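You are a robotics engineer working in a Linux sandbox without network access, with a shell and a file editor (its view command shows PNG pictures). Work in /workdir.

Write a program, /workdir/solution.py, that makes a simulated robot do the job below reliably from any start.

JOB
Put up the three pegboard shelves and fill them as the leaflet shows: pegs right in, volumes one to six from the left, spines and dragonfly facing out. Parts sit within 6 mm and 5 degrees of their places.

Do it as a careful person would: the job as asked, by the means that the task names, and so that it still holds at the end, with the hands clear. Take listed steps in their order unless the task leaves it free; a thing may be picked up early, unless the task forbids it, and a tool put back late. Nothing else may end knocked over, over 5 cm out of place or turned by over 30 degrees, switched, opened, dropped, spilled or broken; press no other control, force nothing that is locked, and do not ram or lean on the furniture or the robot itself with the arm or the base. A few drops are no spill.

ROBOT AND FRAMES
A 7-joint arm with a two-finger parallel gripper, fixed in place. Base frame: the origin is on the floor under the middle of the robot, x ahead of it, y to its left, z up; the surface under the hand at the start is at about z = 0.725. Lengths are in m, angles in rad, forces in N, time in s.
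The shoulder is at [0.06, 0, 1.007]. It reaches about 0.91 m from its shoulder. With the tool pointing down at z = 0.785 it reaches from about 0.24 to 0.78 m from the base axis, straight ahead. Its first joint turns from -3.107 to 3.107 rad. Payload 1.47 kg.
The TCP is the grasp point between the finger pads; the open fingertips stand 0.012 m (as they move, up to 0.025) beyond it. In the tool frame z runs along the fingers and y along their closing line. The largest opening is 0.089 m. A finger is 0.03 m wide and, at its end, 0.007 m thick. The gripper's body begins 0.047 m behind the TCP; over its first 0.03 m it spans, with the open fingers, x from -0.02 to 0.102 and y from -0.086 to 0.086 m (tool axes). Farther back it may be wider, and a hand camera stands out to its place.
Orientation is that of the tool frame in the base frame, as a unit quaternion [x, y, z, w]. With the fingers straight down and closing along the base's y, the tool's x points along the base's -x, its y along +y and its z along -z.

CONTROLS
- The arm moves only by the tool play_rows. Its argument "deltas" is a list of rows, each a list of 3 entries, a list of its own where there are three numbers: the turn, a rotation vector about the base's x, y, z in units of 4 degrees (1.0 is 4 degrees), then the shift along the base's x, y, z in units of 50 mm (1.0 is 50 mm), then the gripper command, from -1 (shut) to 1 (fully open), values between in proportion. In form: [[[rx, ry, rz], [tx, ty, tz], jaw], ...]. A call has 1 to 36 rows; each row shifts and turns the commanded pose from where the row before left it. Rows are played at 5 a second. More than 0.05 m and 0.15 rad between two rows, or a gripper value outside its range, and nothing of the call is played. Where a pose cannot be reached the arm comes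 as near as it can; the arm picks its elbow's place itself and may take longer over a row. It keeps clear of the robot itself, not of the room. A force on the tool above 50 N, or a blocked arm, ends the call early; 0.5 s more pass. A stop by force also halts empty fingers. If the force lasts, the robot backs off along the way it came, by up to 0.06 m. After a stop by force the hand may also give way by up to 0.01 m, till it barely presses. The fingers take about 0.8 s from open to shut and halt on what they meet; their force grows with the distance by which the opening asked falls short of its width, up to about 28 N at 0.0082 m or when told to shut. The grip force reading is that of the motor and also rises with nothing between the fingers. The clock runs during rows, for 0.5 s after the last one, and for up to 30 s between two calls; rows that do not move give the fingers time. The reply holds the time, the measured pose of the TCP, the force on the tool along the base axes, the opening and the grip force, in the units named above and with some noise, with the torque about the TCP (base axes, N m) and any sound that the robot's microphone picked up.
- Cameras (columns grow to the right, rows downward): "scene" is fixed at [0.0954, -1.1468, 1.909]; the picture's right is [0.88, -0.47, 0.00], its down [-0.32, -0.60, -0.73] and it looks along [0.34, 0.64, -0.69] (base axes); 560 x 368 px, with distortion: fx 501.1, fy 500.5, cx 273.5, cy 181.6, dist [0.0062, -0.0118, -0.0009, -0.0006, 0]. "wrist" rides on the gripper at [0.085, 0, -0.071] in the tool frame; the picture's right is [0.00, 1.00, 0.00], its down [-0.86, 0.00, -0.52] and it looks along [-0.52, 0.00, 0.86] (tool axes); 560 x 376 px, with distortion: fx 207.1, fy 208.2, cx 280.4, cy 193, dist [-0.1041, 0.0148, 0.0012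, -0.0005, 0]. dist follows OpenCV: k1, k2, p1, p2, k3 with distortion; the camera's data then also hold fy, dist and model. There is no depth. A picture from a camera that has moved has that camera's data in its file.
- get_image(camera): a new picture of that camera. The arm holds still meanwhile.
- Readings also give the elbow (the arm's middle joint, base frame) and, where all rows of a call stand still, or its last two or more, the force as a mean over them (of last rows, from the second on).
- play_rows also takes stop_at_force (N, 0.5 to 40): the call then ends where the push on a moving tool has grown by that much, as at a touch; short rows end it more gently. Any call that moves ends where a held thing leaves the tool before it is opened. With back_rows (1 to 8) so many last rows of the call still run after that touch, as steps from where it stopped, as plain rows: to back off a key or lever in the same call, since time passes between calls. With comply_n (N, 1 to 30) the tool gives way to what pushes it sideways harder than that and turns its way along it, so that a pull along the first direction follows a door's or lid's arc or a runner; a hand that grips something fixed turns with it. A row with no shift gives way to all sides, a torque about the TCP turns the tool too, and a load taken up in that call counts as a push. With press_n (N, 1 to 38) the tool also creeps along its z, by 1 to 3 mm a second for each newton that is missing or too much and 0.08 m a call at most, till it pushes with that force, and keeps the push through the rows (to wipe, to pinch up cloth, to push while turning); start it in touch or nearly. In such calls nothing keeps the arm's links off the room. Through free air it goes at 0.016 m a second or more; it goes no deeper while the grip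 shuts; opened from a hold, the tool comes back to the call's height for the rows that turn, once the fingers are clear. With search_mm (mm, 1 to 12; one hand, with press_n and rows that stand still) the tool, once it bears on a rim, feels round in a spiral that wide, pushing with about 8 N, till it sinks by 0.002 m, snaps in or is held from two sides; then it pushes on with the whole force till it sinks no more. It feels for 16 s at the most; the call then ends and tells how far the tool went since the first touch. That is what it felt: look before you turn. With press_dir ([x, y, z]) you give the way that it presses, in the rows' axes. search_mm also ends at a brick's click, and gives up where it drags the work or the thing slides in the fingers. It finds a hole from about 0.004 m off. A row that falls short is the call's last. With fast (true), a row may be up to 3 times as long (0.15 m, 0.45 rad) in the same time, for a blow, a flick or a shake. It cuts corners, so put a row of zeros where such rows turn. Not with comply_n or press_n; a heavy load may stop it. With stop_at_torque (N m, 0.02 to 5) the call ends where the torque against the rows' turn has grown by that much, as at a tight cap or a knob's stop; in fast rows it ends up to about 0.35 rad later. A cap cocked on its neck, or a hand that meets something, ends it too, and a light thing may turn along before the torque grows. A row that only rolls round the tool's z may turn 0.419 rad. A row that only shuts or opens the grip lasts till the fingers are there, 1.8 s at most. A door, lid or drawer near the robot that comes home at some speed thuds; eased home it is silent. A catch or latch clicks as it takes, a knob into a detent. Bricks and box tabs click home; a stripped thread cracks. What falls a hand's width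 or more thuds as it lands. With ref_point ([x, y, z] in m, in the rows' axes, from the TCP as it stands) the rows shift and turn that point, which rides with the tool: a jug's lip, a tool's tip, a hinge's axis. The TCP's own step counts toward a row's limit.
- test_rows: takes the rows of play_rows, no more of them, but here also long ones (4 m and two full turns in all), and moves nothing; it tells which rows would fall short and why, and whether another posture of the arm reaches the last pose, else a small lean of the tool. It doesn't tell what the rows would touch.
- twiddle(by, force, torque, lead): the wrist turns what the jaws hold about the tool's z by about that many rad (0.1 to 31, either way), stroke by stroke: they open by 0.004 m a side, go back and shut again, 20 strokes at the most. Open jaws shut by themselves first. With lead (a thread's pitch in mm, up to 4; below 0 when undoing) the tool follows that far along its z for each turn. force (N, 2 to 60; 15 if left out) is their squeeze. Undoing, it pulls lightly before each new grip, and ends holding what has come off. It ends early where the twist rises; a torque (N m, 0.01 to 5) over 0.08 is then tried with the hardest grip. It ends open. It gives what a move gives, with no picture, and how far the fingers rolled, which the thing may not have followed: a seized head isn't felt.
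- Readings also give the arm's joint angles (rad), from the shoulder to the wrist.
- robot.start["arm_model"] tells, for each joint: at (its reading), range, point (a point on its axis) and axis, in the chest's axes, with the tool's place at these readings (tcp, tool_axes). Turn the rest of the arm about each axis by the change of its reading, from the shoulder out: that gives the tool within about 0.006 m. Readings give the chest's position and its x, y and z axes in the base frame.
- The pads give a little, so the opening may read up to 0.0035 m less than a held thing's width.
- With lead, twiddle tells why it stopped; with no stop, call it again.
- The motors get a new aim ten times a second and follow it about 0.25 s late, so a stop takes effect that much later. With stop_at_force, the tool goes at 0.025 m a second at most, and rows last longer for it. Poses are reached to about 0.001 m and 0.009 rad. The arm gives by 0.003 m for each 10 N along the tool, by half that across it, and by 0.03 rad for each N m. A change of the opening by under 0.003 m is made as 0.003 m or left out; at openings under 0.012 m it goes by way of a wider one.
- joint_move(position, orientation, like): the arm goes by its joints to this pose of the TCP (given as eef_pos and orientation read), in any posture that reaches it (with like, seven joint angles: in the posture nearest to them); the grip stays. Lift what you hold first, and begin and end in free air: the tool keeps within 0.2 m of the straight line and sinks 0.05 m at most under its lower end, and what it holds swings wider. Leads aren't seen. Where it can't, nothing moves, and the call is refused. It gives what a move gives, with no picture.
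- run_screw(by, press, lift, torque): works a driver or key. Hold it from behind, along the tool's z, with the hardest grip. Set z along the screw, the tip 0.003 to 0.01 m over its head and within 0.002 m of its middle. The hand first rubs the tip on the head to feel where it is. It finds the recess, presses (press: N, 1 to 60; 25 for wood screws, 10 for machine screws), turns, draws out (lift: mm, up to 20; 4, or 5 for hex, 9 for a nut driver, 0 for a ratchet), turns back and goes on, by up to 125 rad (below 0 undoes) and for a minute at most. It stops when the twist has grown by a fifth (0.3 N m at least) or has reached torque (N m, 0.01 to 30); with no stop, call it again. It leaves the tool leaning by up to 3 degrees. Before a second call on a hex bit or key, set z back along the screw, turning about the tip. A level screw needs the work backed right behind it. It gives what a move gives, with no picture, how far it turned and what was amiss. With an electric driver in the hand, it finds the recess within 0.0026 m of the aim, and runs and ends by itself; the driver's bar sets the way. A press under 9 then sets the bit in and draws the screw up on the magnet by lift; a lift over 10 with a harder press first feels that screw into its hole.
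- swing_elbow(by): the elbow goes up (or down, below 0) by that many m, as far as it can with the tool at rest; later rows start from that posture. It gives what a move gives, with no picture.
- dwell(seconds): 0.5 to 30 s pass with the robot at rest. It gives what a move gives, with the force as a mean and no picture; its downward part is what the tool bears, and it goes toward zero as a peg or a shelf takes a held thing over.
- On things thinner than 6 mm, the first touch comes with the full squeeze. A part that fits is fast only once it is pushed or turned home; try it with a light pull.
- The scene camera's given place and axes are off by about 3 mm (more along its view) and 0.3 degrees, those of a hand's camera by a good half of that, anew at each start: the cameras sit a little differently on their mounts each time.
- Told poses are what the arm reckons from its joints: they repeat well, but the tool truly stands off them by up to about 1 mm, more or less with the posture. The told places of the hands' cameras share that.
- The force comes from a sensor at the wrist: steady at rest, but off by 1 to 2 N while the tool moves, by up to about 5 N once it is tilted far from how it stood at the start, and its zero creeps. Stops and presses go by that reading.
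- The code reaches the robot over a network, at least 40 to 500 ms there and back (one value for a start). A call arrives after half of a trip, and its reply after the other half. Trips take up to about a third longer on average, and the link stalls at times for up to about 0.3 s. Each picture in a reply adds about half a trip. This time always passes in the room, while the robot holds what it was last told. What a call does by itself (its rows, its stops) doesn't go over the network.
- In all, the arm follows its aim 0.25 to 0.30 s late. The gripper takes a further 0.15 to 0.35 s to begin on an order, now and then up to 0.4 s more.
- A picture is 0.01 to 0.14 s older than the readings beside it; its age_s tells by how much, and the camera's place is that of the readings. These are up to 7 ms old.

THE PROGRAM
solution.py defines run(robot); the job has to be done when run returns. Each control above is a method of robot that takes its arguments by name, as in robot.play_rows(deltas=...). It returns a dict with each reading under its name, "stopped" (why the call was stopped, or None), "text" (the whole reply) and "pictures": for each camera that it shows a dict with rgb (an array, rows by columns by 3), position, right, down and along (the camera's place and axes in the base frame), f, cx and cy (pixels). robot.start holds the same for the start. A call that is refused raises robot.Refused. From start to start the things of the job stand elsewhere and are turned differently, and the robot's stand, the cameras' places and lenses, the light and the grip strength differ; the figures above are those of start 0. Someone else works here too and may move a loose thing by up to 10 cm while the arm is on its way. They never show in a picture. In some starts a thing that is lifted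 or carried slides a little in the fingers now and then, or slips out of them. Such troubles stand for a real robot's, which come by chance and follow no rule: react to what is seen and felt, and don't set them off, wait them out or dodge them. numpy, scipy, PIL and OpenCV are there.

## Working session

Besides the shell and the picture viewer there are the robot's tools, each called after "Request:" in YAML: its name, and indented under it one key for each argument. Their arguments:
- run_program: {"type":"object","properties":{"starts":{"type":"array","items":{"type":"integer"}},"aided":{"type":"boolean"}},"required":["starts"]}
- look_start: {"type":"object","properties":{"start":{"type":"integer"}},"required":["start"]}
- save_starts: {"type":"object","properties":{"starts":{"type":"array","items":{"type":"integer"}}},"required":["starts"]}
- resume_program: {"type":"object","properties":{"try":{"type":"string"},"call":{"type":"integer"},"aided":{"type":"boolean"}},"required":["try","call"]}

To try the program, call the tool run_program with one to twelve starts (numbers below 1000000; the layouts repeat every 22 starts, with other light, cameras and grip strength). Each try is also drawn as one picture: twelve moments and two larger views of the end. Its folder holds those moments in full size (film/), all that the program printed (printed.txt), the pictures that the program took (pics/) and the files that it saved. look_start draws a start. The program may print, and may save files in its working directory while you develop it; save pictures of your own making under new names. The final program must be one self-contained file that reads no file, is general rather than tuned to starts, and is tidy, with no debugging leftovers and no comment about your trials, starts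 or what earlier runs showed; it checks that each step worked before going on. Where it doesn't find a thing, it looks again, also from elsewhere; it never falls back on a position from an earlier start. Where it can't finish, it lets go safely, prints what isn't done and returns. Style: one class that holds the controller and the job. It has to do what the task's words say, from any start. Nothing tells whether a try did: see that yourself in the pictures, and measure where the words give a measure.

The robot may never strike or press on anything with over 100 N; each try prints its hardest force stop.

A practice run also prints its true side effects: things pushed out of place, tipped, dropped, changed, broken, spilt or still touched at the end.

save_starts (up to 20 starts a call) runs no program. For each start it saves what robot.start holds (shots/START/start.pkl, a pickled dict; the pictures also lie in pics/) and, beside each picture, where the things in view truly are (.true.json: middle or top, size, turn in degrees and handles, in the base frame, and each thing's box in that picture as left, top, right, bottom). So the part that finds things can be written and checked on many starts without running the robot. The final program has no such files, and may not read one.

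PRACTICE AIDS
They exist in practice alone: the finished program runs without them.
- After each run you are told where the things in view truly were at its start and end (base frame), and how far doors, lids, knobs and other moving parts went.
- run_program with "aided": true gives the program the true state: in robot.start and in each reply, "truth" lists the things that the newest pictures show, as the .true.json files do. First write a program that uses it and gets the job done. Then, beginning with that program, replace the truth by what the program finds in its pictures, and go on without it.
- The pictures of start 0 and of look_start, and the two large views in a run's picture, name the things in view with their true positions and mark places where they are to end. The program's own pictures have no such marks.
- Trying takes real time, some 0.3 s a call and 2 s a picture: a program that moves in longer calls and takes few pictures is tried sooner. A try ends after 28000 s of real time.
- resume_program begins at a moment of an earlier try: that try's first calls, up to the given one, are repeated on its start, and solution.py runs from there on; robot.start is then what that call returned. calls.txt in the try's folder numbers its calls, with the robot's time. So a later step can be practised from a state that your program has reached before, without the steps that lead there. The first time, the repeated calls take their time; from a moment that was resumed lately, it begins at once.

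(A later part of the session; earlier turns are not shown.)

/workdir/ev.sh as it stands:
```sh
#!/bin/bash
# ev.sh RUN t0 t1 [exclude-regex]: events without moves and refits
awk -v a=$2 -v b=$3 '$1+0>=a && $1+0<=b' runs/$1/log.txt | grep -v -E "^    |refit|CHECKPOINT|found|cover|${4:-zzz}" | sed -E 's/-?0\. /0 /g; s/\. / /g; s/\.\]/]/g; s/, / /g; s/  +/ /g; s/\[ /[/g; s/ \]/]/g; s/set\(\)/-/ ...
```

Request:
run_program:
  starts: [0,100,101,102,103,104]
  aided: true

```text
start 0: the program ran to its end; ended at 4330 s after 2158 calls; force stops 0; side effects: none; picture: runs/029_start0/film.png
truly, at the start (base frame, m): oak peg middle [0.55, 0.108, 0.746], turned -90.0 degrees; oak peg middle [0.55, 0.062, 0.746], turned -90.0 degrees; short walnut board middle [0.54, -0.225, 0.783], turned 0.0 degrees; oak peg middle [0.55, 0.012, 0.746], turned -90.0 degrees; oak peg middle [0.55, -0.038, 0.746], turned -90.0 degrees; long walnut board middle [0.66, -0.33, 0.783], turned -90.0 degrees; oak peg middle [0.55, -0.088, 0.746], turned -90.0 degrees; oak peg middle [0.55, -0.142, 0.746], turned -90.0 degrees; short walnut board middle [0.54, -0.295, 0.783], turned 0.0 degrees; blue pocket volume middle [0.635, 0.259, 0.79], turned -91.0 degrees; green pocket volume middle [0.75, 0.36, 0.79], turned -71.0 degrees; red pocket volume middle [0.597, 0.164, 0.79], turned -87.0 degrees; cream pocket volume middle [0.568, 0.312, 0.79], turned -102.0 degrees; teal pocket volume middle [0.545, 0.208, 0.79], turned -88.0 degrees; brown pocket volume middle [0.625, 0.412, 0.79], turned -99.0 degrees; small black bookend middle [0.467, 0.432, 0.765], turned -43.0 degrees
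truly, at the end (base frame, m): oak peg middle [0.777, 0.28, 0.888], turned -90.0 degrees; oak peg middle [0.776, 0.2, 0.888], turned -90.0 degrees; short walnut board middle [0.762, 0.238, 0.9], turned 90.0 degrees; oak peg middle [0.775, 0.121, 0.808], turned -91.0 degrees; oak peg middle [0.777, -0.119, 0.808], turned -91.0 degrees; long walnut board middle [0.762, -0.001, 0.82], turned 90.0 degrees; oak peg middle [0.777, -0.2, 0.968], turned -90.0 degrees; oak peg middle [0.777, -0.279, 0.968], turned -90.0 degrees; short walnut board middle [0.762, -0.241, 0.98], turned 90.0 degrees; blue pocket volume middle [0.762, 0.059, 0.893], turned -90.0 degrees; green pocket volume middle [0.761, 0.036, 0.893], turned -90.0 degrees; red pocket volume middle [0.768, 0.012, 0.893], turned -90.0 degrees; cream pocket volume middle [0.768, -0.01, 0.893], turned -90.0 degrees; teal pocket volume middle [0.761, -0.033, 0.893], turned -90.0 degrees; brown pocket volume middle [0.763, -0.059, 0.893], turned -90.0 degrees; small black bookend middle [0.761, -0.09, 0.868], turned -89.0 degrees
dropped volume 1
the volume 1 is not where it was
dropped volume 2
dropped volume 3
the volume 3 is not where it was left
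dropped volume 4
the volume 4 is not where it was left
the fingers did not get hold of the volume 4
the volume 4 is not where it was left
the volume 4 is not where it was left
the volume 4 is not where it was left
the volume 4 is not where it was left
the volume 4 is not where it was left
the volume 4 is not where it was left
the volume 4 is not where it was left
the volume 4 is not where it was left
the fingers did not get hold of the volume 4
dropped plant
dropped frame
there is no way to take the volume 3 to its place
there is no way to take the volume 3 to its place
there is no way to take the volume 3 to its place
there is no way to take the volume 3 to its place
there is no way to take the volume 4 to its place
the arm found no way there
dropped vase
Not done: volume 3, volume 4

start 100: the program ran to its end; ended at 2299 s after 1253 calls; force stops 0; side effects: none; picture: runs/029_start100/film.png
truly, at the start (base frame, m): oak peg middle [0.55, 0.058, 0.746], turned -90.0 degrees; oak peg middle [0.55, 0.012, 0.746], turned -90.0 degrees; short walnut board middle [0.54, -0.275, 0.783], turned 0.0 degrees; oak peg middle [0.55, -0.038, 0.746], turned -90.0 degrees; oak peg middle [0.55, -0.088, 0.746], turned -90.0 degrees; long walnut board middle [0.66, -0.38, 0.783], turned -90.0 degrees; oak peg middle [0.55, -0.138, 0.746], turned -90.0 degrees; oak peg middle [0.55, -0.192, 0.746], turned -90.0 degrees; short walnut board middle [0.54, -0.345, 0.783], turned 0.0 degrees; blue pocket volume middle [0.504, 0.175, 0.79], turned -65.0 degrees; green pocket volume middle [0.623, 0.365, 0.79], turned -95.0 degrees; red pocket volume middle [0.56, 0.106, 0.79], turned -96.0 degrees; cream pocket volume middle [0.687, 0.264, 0.79],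 turned -86.0 degrees; teal pocket volume middle [0.717, 0.119, 0.79], turned -87.0 degrees; brown pocket volume middle [0.522, 0.315, 0.79], turned -89.0 degrees; small black bookend middle [0.789, 0.248, 0.765], turned -15.0 degrees
truly, at the end (base frame, m): oak peg middle [0.777, 0.231, 0.888], turned -90.0 degrees; oak peg middle [0.776, 0.15, 0.888], turned -90.0 degrees; short walnut board middle [0.761, 0.189, 0.9], turned 89.0 degrees; oak peg middle [0.776, 0.071, 0.808], turned -90.0 degrees; oak peg middle [0.777, -0.169, 0.808], turned -90.0 degrees; long walnut board middle [0.759, -0.05, 0.82], turned 89.0 degrees; oak peg middle [0.777, -0.25, 0.968], turned -90.0 degrees; oak peg middle [0.777, -0.33, 0.968], turned -89.0 degrees; short walnut board middle [0.762, -0.292, 0.98], turned 90.0 degrees; blue pocket volume middle [0.764, 0.008, 0.893], turned -90.0 degrees; green pocket volume middle [0.761, -0.015, 0.893], turned -90.0 degrees; red pocket volume middle [0.761, -0.039, 0.893], turned -90.0 degrees; cream pocket volume middle [0.761, -0.062, 0.893], turned -90.0 degrees; teal pocket volume middle [0.761, -0.085, 0.893], turned -90.0 degrees; brown pocket volume middle [0.76, -0.108, 0.893], turned -90.0 degrees; small black bookend middle [0.763, 0.04, 0.868], turned 91.0 degrees
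the plant is not where it was
the plant is not where it was left
the left bookend slipped out of the fingers
the volume 5 slipped out of the fingers
All parts are in their places.

start 101: the program ran to its end; ended at 1806 s after 931 calls; force stops 0; side effects: none; picture: runs/029_start101/film.png
truly, at the start (base frame, m): oak peg middle [0.55, 0.158, 0.746], turned -90.0 degrees; oak peg middle [0.55, 0.112, 0.746], turned -90.0 degrees; short walnut board middle [0.54, -0.175, 0.783], turned 0.0 degrees; oak peg middle [0.55, 0.062, 0.746], turned -90.0 degrees; oak peg middle [0.55, 0.012, 0.746], turned -90.0 degrees; long walnut board middle [0.66, -0.28, 0.783], turned -90.0 degrees; oak peg middle [0.55, -0.038, 0.746], turned -90.0 degrees; oak peg middle [0.55, -0.092, 0.746], turned -90.0 degrees; short walnut board middle [0.54, -0.245, 0.783], turned 0.0 degrees; blue pocket volume middle [0.611, 0.303, 0.79], turned -91.0 degrees; green pocket volume middle [0.592, 0.469, 0.79], turned -95.0 degrees; red pocket volume middle [0.661, 0.22, 0.79], turned -95.0 degrees; cream pocket volume middle [0.609, 0.36, 0.79], turned -105.0 degrees; teal pocket volume middle [0.624, 0.262, 0.79], turned -90.0 degrees; brown pocket volume middle [0.76, 0.453, 0.79], turned -97.0 degrees; small black bookend middle [0.526, 0.258, 0.765], turned -172.0 degrees
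truly, at the end (base frame, m): oak peg middle [0.774, 0.332, 0.888], turned -91.0 degrees; oak peg middle [0.775, 0.252, 0.888], turned -92.0 degrees; short walnut board middle [0.762, 0.292, 0.9], turned 90.0 degrees; oak peg middle [0.775, 0.172, 0.808], turned -91.0 degrees; oak peg middle [0.777, -0.068, 0.808], turned -91.0 degrees; long walnut board middle [0.762, 0.051, 0.82], turned 90.0 degrees; oak peg middle [0.777, -0.15, 0.968], turned -90.0 degrees; oak peg middle [0.776, -0.229, 0.968], turned -91.0 degrees; short walnut board middle [0.762, -0.189, 0.98], turned 90.0 degrees; blue pocket volume middle [0.763, 0.11, 0.893], turned -90.0 degrees; green pocket volume middle [0.761, 0.086, 0.893], turned -90.0 degrees; red pocket volume middle [0.76, 0.064, 0.893], turned -90.0 degrees; cream pocket volume middle [0.76, 0.04, 0.893], turned -90.0 degrees; teal pocket volume middle [0.761, 0.017, 0.893], turned -90.0 degrees; brown pocket volume middle [0.761, -0.006, 0.893], turned -90.0 degrees; small black bookend middle [0.762, 0.142, 0.868], turned 90.0 degrees
All parts are in their places.

start 102: the program ran to its end; ended at 1990 s after 953 calls; force stops 0; side effects: none; picture: runs/029_start102/film.png
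truly, at the start (base frame, m): oak peg middle [0.55, 0.108, 0.746], turned -90.0 degrees; oak peg middle [0.55, 0.062, 0.746], turned -90.0 degrees; short walnut board middle [0.54, -0.225, 0.783], turned 0.0 degrees; oak peg middle [0.55, 0.012, 0.746], turned -90.0 degrees; oak peg middle [0.55, -0.038, 0.746], turned -90.0 degrees; long walnut board middle [0.66, -0.33, 0.783], turned -90.0 degrees; oak peg middle [0.55, -0.088, 0.746], turned -90.0 degrees; oak peg middle [0.55, -0.142, 0.746], turned -90.0 degrees; short walnut board middle [0.54, -0.295, 0.783], turned 0.0 degrees; blue pocket volume middle [0.544, 0.265, 0.79], turned -97.0 degrees; green pocket volume middle [0.59, 0.424, 0.79], turned -93.0 degrees; red pocket volume middle [0.647, 0.17, 0.79], turned -88.0 degrees; cream pocket volume middle [0.581, 0.312, 0.79], turned -95.0 degrees; teal pocket volume middle [0.623, 0.222, 0.79], turned -91.0 degrees; brown pocket volume middle [0.733, 0.376, 0.79], turned -124.0 degrees; small black bookend middle [0.437, 0.359, 0.765], turned 40.0 degrees
truly, at the end (base frame, m): oak peg middle [0.777, 0.281, 0.888], turned -90.0 degrees; oak peg middle [0.777, 0.201, 0.888], turned -91.0 degrees; short walnut board middle [0.762, 0.239, 0.9], turned 90.0 degrees; oak peg middle [0.776, 0.121, 0.808], turned -91.0 degrees; oak peg middle [0.777, -0.119, 0.808], turned -90.0 degrees; long walnut board middle [0.762, 0.0, 0.82], turned 90.0 degrees; oak peg middle [0.777, -0.2, 0.968], turned -90.0 degrees; oak peg middle [0.777, -0.28, 0.968], turned -89.0 degrees; short walnut board middle [0.762, -0.239, 0.98], turned 90.0 degrees; blue pocket volume middle [0.763, 0.059, 0.893], turned -90.0 degrees; green pocket volume middle [0.759, 0.036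, 0.893], turned -90.0 degrees; red pocket volume middle [0.76, 0.012, 0.893], turned -90.0 degrees; cream pocket volume middle [0.759, -0.01, 0.893], turned -90.0 degrees; teal pocket volume middle [0.76, -0.034, 0.893], turned -90.0 degrees; brown pocket volume middle [0.76, -0.056, 0.893], turned -90.0 degrees; small black bookend middle [0.761, 0.09, 0.868], turned 90.0 degrees
the arm found no way there
All parts are in their places.

start 103: the program ran to its end; ended at 2028 s after 1001 calls; force stops 0; side effects: none; picture: runs/029_start103/film.png
truly, at the start (base frame, m): oak peg middle [0.55, 0.058, 0.746], turned -90.0 degrees; oak peg middle [0.55, 0.012, 0.746], turned -90.0 degrees; short walnut board middle [0.54, -0.275, 0.783], turned 0.0 degrees; oak peg middle [0.55, -0.038, 0.746], turned -90.0 degrees; oak peg middle [0.55, -0.088, 0.746], turned -90.0 degrees; long walnut board middle [0.66, -0.38, 0.783], turned -90.0 degrees; oak peg middle [0.55, -0.138, 0.746], turned -90.0 degrees; oak peg middle [0.55, -0.192, 0.746], turned -90.0 degrees; short walnut board middle [0.54, -0.345, 0.783], turned 0.0 degrees; blue pocket volume middle [0.544, 0.203, 0.79], turned -85.0 degrees; green pocket volume middle [0.72, 0.396, 0.79], turned -114.0 degrees; red pocket volume middle [0.646, 0.124, 0.79], turned -92.0 degrees; cream pocket volume middle [0.733, 0.267, 0.79], turned -107.0 degrees; teal pocket volume middle [0.7, 0.209, 0.79], turned -81.0 degrees; brown pocket volume middle [0.607, 0.344, 0.79], turned -72.0 degrees; small black bookend middle [0.383, 0.243, 0.765], turned 98.0 degrees
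truly, at the end (base frame, m): oak peg middle [0.777, 0.231, 0.888], turned -91.0 degrees; oak peg middle [0.777, 0.151, 0.888], turned -91.0 degrees; short walnut board middle [0.762, 0.192, 0.9], turned 90.0 degrees; oak peg middle [0.777, 0.071, 0.808], turned -90.0 degrees; oak peg middle [0.777, -0.169, 0.808], turned -91.0 degrees; long walnut board middle [0.762, -0.05, 0.82], turned 90.0 degrees; oak peg middle [0.777, -0.249, 0.968], turned -91.0 degrees; oak peg middle [0.777, -0.331, 0.968], turned -89.0 degrees; short walnut board middle [0.762, -0.29, 0.98], turned 90.0 degrees; blue pocket volume middle [0.763, 0.01, 0.893], turned -90.0 degrees; green pocket volume middle [0.761, -0.014, 0.893], turned -90.0 degrees; red pocket volume middle [0.76, -0.037, 0.893], turned -90.0 degrees; cream pocket volume middle [0.761, -0.061, 0.893], turned -90.0 degrees; teal pocket volume middle [0.76, -0.083, 0.893], turned -90.0 degrees; brown pocket volume middle [0.76, -0.108, 0.893], turned -90.0 degrees; small black bookend middle [0.764, 0.041, 0.868], turned 90.0 degrees
All parts are in their places.

start 104: the program ran to its end; ended at 2183 s after 1177 calls; force stops 0; side effects: none; picture: runs/029_start104/film.png
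truly, at the start (base frame, m): oak peg middle [0.55, 0.058, 0.746], turned -90.0 degrees; oak peg middle [0.55, 0.012, 0.746], turned -90.0 degrees; short walnut board middle [0.54, -0.275, 0.783], turned 0.0 degrees; oak peg middle [0.55, -0.038, 0.746], turned -90.0 degrees; oak peg middle [0.55, -0.088, 0.746], turned -90.0 degrees; long walnut board middle [0.66, -0.38, 0.783], turned -90.0 degrees; oak peg middle [0.55, -0.138, 0.746], turned -90.0 degrees; oak peg middle [0.55, -0.192, 0.746], turned -90.0 degrees; short walnut board middle [0.54, -0.345, 0.783], turned 0.0 degrees; blue pocket volume middle [0.632, 0.204, 0.79], turned -87.0 degrees; green pocket volume middle [0.511, 0.37, 0.79], turned -56.0 degrees; red pocket volume middle [0.707, -0.018, 0.79], turned -59.0 degrees; cream pocket volume middle [0.586, 0.252, 0.79], turned -89.0 degrees; teal pocket volume middle [0.608, 0.151, 0.79], turned -95.0 degrees; brown pocket volume middle [0.717, 0.267, 0.79], turned -102.0 degrees; small black bookend middle [0.844, 0.334, 0.765], turned 55.0 degrees
truly, at the end (base frame, m): oak peg middle [0.777, 0.231, 0.888], turned -90.0 degrees; oak peg middle [0.777, 0.151, 0.888], turned -90.0 degrees; short walnut board middle [0.762, 0.189, 0.9], turned 90.0 degrees; oak peg middle [0.777, 0.071, 0.808], turned -90.0 degrees; oak peg middle [0.777, -0.169, 0.808], turned -91.0 degrees; long walnut board middle [0.762, -0.05, 0.82], turned 90.0 degrees; oak peg middle [0.777, -0.249, 0.968], turned -91.0 degrees; oak peg middle [0.777, -0.33, 0.968], turned -89.0 degrees; short walnut board middle [0.762, -0.291, 0.98], turned 90.0 degrees; blue pocket volume middle [0.764, 0.009, 0.893], turned -90.0 degrees; green pocket volume middle [0.76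, -0.015, 0.893], turned -90.0 degrees; red pocket volume middle [0.761, -0.038, 0.893], turned -90.0 degrees; cream pocket volume middle [0.761, -0.061, 0.893], turned -90.0 degrees; teal pocket volume middle [0.761, -0.084, 0.893], turned -90.0 degrees; brown pocket volume middle [0.761, -0.107, 0.893], turned -90.0 degrees; small black bookend middle [0.764, 0.04, 0.868], turned 90.0 degrees
the volume 3 slipped out of the fingers
the left bookend slipped out of the fingers
the right bookend slipped out of the fingers
the volume 1 slipped out of the fingers
All parts are in their places.
```

```bash
cd /workdir; ./ev.sh 029_start0 1150 4400 'released|track|grip|learn|sighted|SEEK|^[0-9.]* tip|refused|AUDIT|None$|loose' 135 | sed -E 's/np.float64//; s/volume /v/g; s/0\.0\b/0/g; s/\.0\b//g; s/.straight.//' | head -130
```

```text
1185.5 FOUND v1 [0.658 0.035 0.789] up [0 0.42 0.91] 0.54 [1 1 0 0 0]  blue [-1.6 -6.7 0.6] yaw 23 tilt 40
1185.5 plan v1 (- 2 [0.763 0.059] '' [0 0 0]  [0 0 1] 0.016 [-40 0 34] [0.18 0.59 -0.78])
1194.9 TROUBLE the v1 is not where it was
1237.9 FOUND v1 [0.659 0.029 0.79] up [0.18 0.63 0.76] 0.66 [1 1 0 0 0]  blue [-2.7 -0.9 -0.2] yaw 8 tilt 40
1237.9 plan v1 (- 5.6 [0.763 0.059] '' [0 0 0] 'slanted' [0 0 1] 0.016 [-44 0 46] [0.3 0.92 -0.25])
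1299.1 INSPECT v1 [5.3 -1.3 0 0 0 -0.7]   blue [2.5 -2.1 0.1] yaw -1 tilt 2
1299.1 plan v1 (- 2.5 [0.763 0.059] '' [0 0 0]  [0 0 1] 0.016 [-40 0 46] [0.53 -0 -0.85])
1344.4 INSPECT v1 [0.6 -0.1 0 0 0 0.6] True  blue [-1.5 -1.1 0.1] yaw 0 tilt 2
1344.4 plan v2 (- 4.9 [0.73 0.036] '' [0 0 0]  [0 0 1] 0.016 [-37 0 34] [0.2 -0.23 -0.95])
1382.6 TROUBLE dropped v2
1421.8 FOUND v2 [0.651 -0.023 0.792] up [-0.15 -0.55 0.82] 0.6 [1 1 0 0 0]  green [-2.1 -0.9 -1.2] yaw 5 tilt 34
1421.8 plan v2 (- 6.7 [0.73 0.036] '' [0 0 0]  [0 0 1] 0.016 [-43 0 34] [0.47 -0.56 -0.69])
1476.8 INSPECT v2 [-32.2 0.3 0 0 0 1]   blue [-1.5 22.1 0.1] yaw 0 tilt 2
1492.3 pushed v2 [-0.6 0.4 -0.2 0.1 0.2 -0.1]
1501.5 INSPECT v2 [-0.7 -0.1 0 0 0 0.3] True  green [-3.5 -0.9 0.1] yaw 0 tilt 2
1501.5 plan v3 (- 5.7 [0.73 0.013] '' [0 0 0]  [0 0 1] 0.016 [-40 0 34] [0.17 -0.47 -0.87])
1537.7 TROUBLE dropped v3
1584.5 FOUND v3 [0.375 -0.407 0.736] up [0 1 -0] 0.56 [0.9 1 0 0 1]  red p [-2.2 -0.3 0] yaw 0 tilt 90
1584.5 route 4.7 [[-0.443 -0.407] [-0.589 -0.38] [-0.589 -0.38]] plan_take -
1635.5 REMEASURE v3 [-10 0 12 10 -13 170] up [0.17 0.98 -0.09] 0.14  red p [23.3 -10.2 -11.7] yaw -37 tilt 90
1635.5 TROUBLE the v3 is not where it was left
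1683.4 FOUND v3 [0.27 -0.396 0.736] up [0 1 -0] 0.52 [0.9 1 0 0 1]  red p [-2.8 -0.9 0] yaw 0 tilt 90
1683.4 route 3.1 [[-0.548 -0.396] [-0.589 -0.38] [-0.589 -0.38]] plan_take -
1731.9 REMEASURE v3 [5 -1 0 0 0 8] up [0 1 0] 0.47  red p [-0.6 -1.1 0] yaw -9 tilt 90
1731.9 plan v3 (- 4.4 [0.438 -0.47] 'aside' [-40 0 0]  [0 0 1] 0.042 [0 0 63] [0.73 0.22 -0.64])
1798.9 REMEASURE v3 [7 5 0 0 0 0] up [0 0 1] 0.66  red p [-2.1 -0.3 0] yaw 0 tilt 0
1798.9 plan v3 (- 6.1 [0.73 0.013] '' [0 0 0]  [0 0 1] 0.016 [-40 0 34] [0.32 -0.39 -0.87])
1848.7 INSPECT v3 [-31.4 -1.2 0 0 0 -0.4]   green [-2.6 22.3 0.1] yaw 0 tilt 2
1863.3 pushed v3 [0.5 -0.5 -0.4 -0.1 -0.1 0.3]
1872.6 INSPECT v3 [0.2 -0.7 0 0 0 0.4] True  red p [-2.6 -1.7 0.1] yaw 0 tilt 2
1872.6 plan v4 (- 4.7 [0.73 -0.011] '' [0 0 0]  [0 0 1] 0.016 [-37 0 34] [0.3 -0.07 -0.95])
1908.6 TROUBLE dropped v4
1960.6 FOUND v4 [0.544 0.026 0.753] up [0.02 1 0] 0.63 [1 1 0 0 0]  cream [-2.5 -0.2 0.6] yaw -11 tilt 90
1960.6 route 10.2 [[-0.272 0.026] [-0.162 0.023] [-0.162 0.023]] plan_tip -
1960.6 route 7.8 [[-0.272 0.026] [-0.589 -0.26] [-0.589 -0.26]] plan_take -
2010 REMEASURE v4 [24 4 2 -11 -24 -173] up [-0.11 0.96 -0.27] 0.04  cream [94 105 -7.3] yaw -43 tilt 90
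2010 TROUBLE the v4 is not where it was left
2042.8 FOUND v4 [0.483 -0.035 0.748] up [0.3 0.95 -0.02] 0.63 [1 1 0 0 0]  cream [-3.2 0.2 0.4] yaw 0 tilt 90
2042.8 plan v4 (- 12.7 [0.378 -0.5] 'aside' [0 0 40]  [0 0 1] 0.036 [50 0 0] [-0.54 0.01 -0.84])
2075.2 TROUBLE the fingers did not get hold of the v4
2090.2 route 7.2 [[-0.343 -0.037] [-0.589 -0.26] [-0.589 -0.26]] plan_take -
2141.4 REMEASURE v4 [-23 -14 -1 -33 55 165] up [-0.42 0.9 0.1] 0.03  cream [200.2 162 -0.2] yaw -18 tilt 90
2141.4 TROUBLE the v4 is not where it was left
2180 FOUND v4 [0.471 -0.058 0.746] up [0.25 0.97 -0.02] 0.59 [1 1 0 0 0]  cream [-2.9 0 0.3] yaw 0 tilt 90
2180 route 7.3 [[-0.346 -0.058] [-0.589 -0.26] [-0.589 -0.26]] plan_take -
2234 REMEASURE v4 [-23 -22 1 -17 26 156] up [-0.1 0.99 0.14] 0.14  cream [207.2 178.7 -0.6] yaw 4 tilt 90
2234 TROUBLE the v4 is not where it was left
2268 FOUND v4 [0.467 -0.062 0.745] up [0.25 0.97 -0.02] 0.62 [1 1 0 0 0]  cream [-2.9 0 0.8] yaw 0 tilt 90
2268 route 7.3 [[-0.35 -0.062] [-0.589 -0.26] [-0.589 -0.26]] plan_take -
2323.2 REMEASURE v4 [-23 2 -19 -22 16 155] up [0 0.98 0.2] 0.02  cream [201.1 148.1 19.3] yaw 9 tilt 90
2323.2 TROUBLE the v4 is not where it was left
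2370.8 FOUND v4 [0.466 -0.064 0.746] up [0.25 0.97 0.01] 0.54 [1 1 0 0 0]  cream [-2.3 -1 0.2] yaw 0 tilt 90
2370.8 route 7.2 [[-0.351 -0.064] [-0.589 -0.26] [-0.589 -0.26]] plan_take -
2425.1 REMEASURE v4 [-25 0 -5 -21 -11 -4] up [0.62 0.78 -0.02] 0.02  cream [203.9 142.4 7.4] yaw -22 tilt 88
2425.1 TROUBLE the v4 is not where it was left
2472.9 FOUND v4 [0.476 -0.063 0.747] up [0.23 0.97 0.04] 0.54 [1 1 0 0 0]  cream [-2 -1.2 0.8] yaw -11 tilt 88
2472.9 route 7.4 [[-0.341 -0.063] [-0.589 -0.26] [-0.589 -0.26]] plan_take -
2527.9 REMEASURE v4 [-19 -9 16 -17 -3 -0] up [0.49 0.86 0.14] 0.03  cream [186.4 149.6 -16.3] yaw -23 tilt 90
2527.9 TROUBLE the v4 is not where it was left
2574.1 FOUND v4 [0.471 -0.064 0.746] up [0.27 0.96 0] 0.56 [1 1 0 0 0]  cream [-2.7 -0.2 0.8] yaw -1 tilt 90
2574.1 route 7.3 [[-0.346 -0.064] [-0.589 -0.26] [-0.589 -0.26]] plan_take -
2627.7 REMEASURE v4 [-16 39 1 13 29 153] up [-0.04 0.97 -0.24] 0.05  cream [190.1 105.4 -0.5] yaw -1 tilt 89
2627.7 TROUBLE the v4 is not where it was left
2674.9 FOUND v4 [0.472 -0.063 0.747] up [0.22 0.97 0] 0.53 [1 1 0 0 0]  cream [-2.4 0.2 -0.1] yaw -8 tilt 89
2674.9 route 7.3 [[-0.344 -0.063] [-0.589 -0.26] [-0.589 -0.26]] plan_take -
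2729.2 REMEASURE v4 [-26 15 1 -4 -4 -1] up [0.32 0.95 -0.02] 0.06  cream [198.9 131.7 -1.2] yaw -18 tilt 90
2729.2 TROUBLE the v4 is not where it was left
2779.8 FOUND v4 [0.469 -0.064 0.747] up [0.25 0.97 -0.02] 0.56 [1 1 0 0 0]  cream [-1.4 0.5 0.3] yaw -1 tilt 90
2779.8 route 7.2 [[-0.347 -0.064] [-0.589 -0.26] [-0.589 -0.26]] plan_take -
2835.3 REMEASURE v4 [-11 -25 7 -5 41 157] up [-0.24 0.97 -0.09] 0.05  cream [194.7 171.3 -5.8] yaw -7 tilt 88
2835.3 TROUBLE the v4 is not where it was left
2884.4 FOUND v4 [0.479 -0.062 0.747] up [0.25 0.97 0.03] 0.51 [1 1 0 0 0]  cream [-2.7 -0.8 0.6] yaw -9 tilt 88
2884.4 plan v4 (- 15.6 [0.378 -0.5] 'aside' [0 0 40]  [0 0 1] 0.031 [56 0 25] [-0.57 -0.11 -0.81])
2916 TROUBLE the fingers did not get hold of the v4
2932.8 route 7.1 [[-0.346 -0.064] [-0.589 -0.26] [-0.589 -0.26]] plan_take -
2988.7 REMEASURE v4 [29 15 -11 13 7 28] up [0 1 0] 0.52  cream [-0.7 0.6 0] yaw 30 tilt 90
2988.7 route 4.4 [[-0.501 -0.197] [-0.589 -0.26] [-0.589 -0.26]] plan_take -
3038 REMEASURE v4 [1 -8 0 0 0 14] up [0 1 0] 0.45  cream [-0.2 0.9 0] yaw 16 tilt 90
3038 plan v4 (- 6.8 [0.438 -0.47] 'aside' [-30 0 0]  [0 0 1] 0.029 [-25 0 70] [0.8 0.33 -0.5])
3108.6 REMEASURE v4 [3 1 0 0 0 0] up [0 0 1] 0.59  cream [-2.1 0.5 0] yaw -1 tilt 0
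3108.6 plan v4 (- 6.1 [0.73 -0.011] '' [0 0 0]  [0 0 1] 0.016 [-40 0 34] [0.31 -0.39 -0.87])
3131.9 SLID v4 1 0.56 0.65 [0 -1 0 0 0 0]  cream [-0.9 -1.4 0.5] yaw 0 tilt 0
3163 INSPECT v4 [-33.2 -2.1 0 0 0 -0.8]   red p [-2.7 21.5 0.1] yaw 0 tilt 2
3176.6 pushed v4 [-0.5 -0.7 0.7 0 0 0]
3187.9 INSPECT v4 [-0.9 -1.6 0 0 0 0] True  cream [-2.7 -2.5 0.1] yaw 0 tilt 2
3187.9 plan v5 (- 5.4 [0.73 -0.034] '' [0 0 0]  [0 0 1] 0.016 [-40 0 34] [0.37 -0.33 -0.87])
3239.4 INSPECT v5 [-32.3 1.2 0 0 0 0.5]   cream [-3.7 22.7 0.1] yaw 1 tilt 2
3255.3 pushed v5 [-0.4 -0.5 0.2 0.1 0 0.2]
3265.9 INSPECT v5 [-0.2 0.6 0 0 0 0.1] True  teal [-2.7 -0.3 0.1] yaw 0 tilt 2
3265.9 plan v6 (- 8.8 [0.73 -0.057] '' [0 0 12]  [0 0 1] 0.02 [-40 0 34] [0.5 0.03 -0.87])
3315.1 INSPECT v6 [-32.7 -2 0 0 0 0.4]   teal [-2.8 22.9 0.1] yaw 0 tilt 2
3329.6 pushed v6 [1.6 0 -0.1 0 0 0]
3338.5 INSPECT v6 [2.1 -1.4 0 0 0 -0.2] True  brown [-0.8 -2.1 0.1] yaw 0 tilt 2
3338.5 plan right bookend (- 2.1 [0.468 -0.44] 'aside' [0 0 0] 'slanted' [0 0 1] 0.016 [0 6 6] [-0.36 0.34 -0.87])
3387 plan right bookend (- 7.6 [0.744 -0.119] '' [0 0 0]  [-0 -0 1] 0.016 [17 -1 -6] [0.58 -0.6 -0.56])
3434.7 INSPECT right bookend [-17.8 -30.2 0 0 0 -1.9]   small [-19.9 -31.1 0.1] yaw -2 tilt 2
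3453.6 pushed right bookend [1.3 -0.9 1.5 0.1 -0.2 0.2]
3467.9 INSPECT right bookend [-18.5 -4.5 0 0 0 0.1]   small [-19.9 -4.1 0.1] yaw 1 tilt 2
3481.5 pushed right bookend [0.7 -0.1 0.1 0.4 0.1 0.3]
3492 INSPECT right bookend [0.4 -3.8 0 0 0 -0.5]   small [-1.9 -4.1 0.1] yaw 0 tilt 2
3504.4 pushed right bookend [-0.2 1.1 0.4 0.2 -0.2 0]
3515.4 INSPECT right bookend [0.1 -1.4 0 0 0 0.8] True  small [-1.9 -1.1 0.1] yaw 1 tilt 2
3515.4 plan plant (- 1.9 [0.764 -0.239] '' [0 0 0]  [0 0 1] 0.016 [-7 0 0] [0.45 -0.68 -0.57])
3556.8 TROUBLE dropped plant
3594.8 FOUND plant [0.399 0.014 0.748] up [-0.99 0 0.12] 0.52 [1 1 0 0 1] 
3594.8 plan plant (- 2.5 [0.764 -0.239] '' [0 0 0]  [0 0 1] 0.016 [-8 -0 0] [0.32 -0.34 -0.88])
3652.7 INSPECT plant [1.3 0.1 0 0 0 0.2] True 
3652.7 plan frame ({'vase'} 13.9 [0.778 0.271] '' [0 0 0]  [0 0 1] 0.016 [-5 0 2] [0.59 0.52 -0.62])
3652.7 plan vase (- 2.2 [0.468 -0.44] 'aside' [0 0 0]  [0 0 1] 0.016 [-0 0 48] [0 0 -1])
3701.3 plan frame (- 2.6 [0.778 0.271] '' [0 0 0]  [0 0 1] 0.016 [-5 0 2] [0.59 0.52 -0.62])
3739.7 TROUBLE dropped frame
3778.6 FOUND frame [0.694 -0.02 0.736] up [-1 0 0] 0.55 [0.9 1 0 0 1] 
3778.6 TROUBLE there is no way to take the v3 to its place
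3798.4 TROUBLE there is no way to take the v3 to its place
3815 TROUBLE there is no way to take the v3 to its place
3832.9 TROUBLE there is no way to take the v3 to its place
3850.9 TROUBLE there is no way to take the v4 to its place
3869.1 plan frame (- 13.3 [0.378 -0.56] 'aside' [0 0 0] 'slanted' [-1 0 0] 0.016 [-21 0 -4] [0.48 0.15 -0.87])
3901.7 SLID frame 1 0.43 0.61 [0 0 0 2 1 0] 
3903.3 SLID frame 1 0.41 0.62 [0 0 0 2 1 0] 
3903.3 SLID frame 2 0.43 0.63 [0 0 0 2 1 0] 
3939.6 REMEASURE frame [-1 3 0 0 0 0] up [-1 0 -0] 0.67 
3939.6 plan frame (- 13.7 [0.348 -0.47] 'aside' [0 0 0]  [0 0 1] 0.016 [-19 0 2] [-0.13 0.22 -0.97])
3983.3 SLID frame 1 0.51 0.63 [1 0 0 0 0 -0] 
4018.2 REMEASURE frame [1 0 0 0 0 0] up [0 0 1] 0.67 
4018.2 plan frame (- 2 [0.778 0.271] '' [0 0 0]  [0 0 1] 0.016 [-5 0 2] [0.76 -0.22 -0.62])
4072.5 INSPECT frame [1.3 0 0 0 0 -0.7] True 
4072.5 plan vase (- 3.5 [0.758 0.201] '' [0 0 0]  [0 0 1] 0.016 [-4 0 46] [0.52 -0.56 -0.64])
4107.6 TROUBLE dropped vase
4141.1 FOUND vase [0.416 0.025 0.773] up [0 0 1] 0.5 [1 1 0 0 1] 
```

```bash
cd /workdir && ls && wc -l src/*.py
```

```text
build.py
dev.py
ev.sh
fuse0.py
kin.py
leaf_stack.py
leaf_stack2.py
lg.sh
lib_explore.py
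meas1.py
meas2.py
meas3.py
mk_carries.py
mk_grips.py
mk_layouts.py
mk_seeks.py
mont.py
old
pics
plan_all.sh
plan_leaf.py
plan_look.py
plot.py
resume.py
runs
shots
solution.py
src
start0
t_arm.py
t_be.py
t_be2.py
t_cal.py
t_cal2.py
t_dbg.py
t_dbg2.py
t_det.py
t_edge.py
t_faces.py
t_faces2.py
t_fall.py
t_fall.sh
t_furn.py
t_grip.py
t_leg.py
t_pick.py
t_pick2.py
t_pick3.py
t_plan.py
t_push.py
t_seek.py
t_seek.sh
t_seek2.py
t_seekv.py
t_stat.py
t_track.py
t_track.sh
tmp
viz.py
x_drop.py
x_flat.py
x_mu.py
x_tq.py
   493 src/a_head.py
   359 src/b_init.py
   201 src/c_vision.py
   132 src/d_search.py
   213 src/d_seek.py
    99 src/e_survey.py
   329 src/f_plan.py
   168 src/f_slide.py
   143 src/g_check.py
   240 src/h_handle.py
   193 src/j_job.py
    39 src/y_dev.py
     5 src/z_tail.py
  2614 total
```

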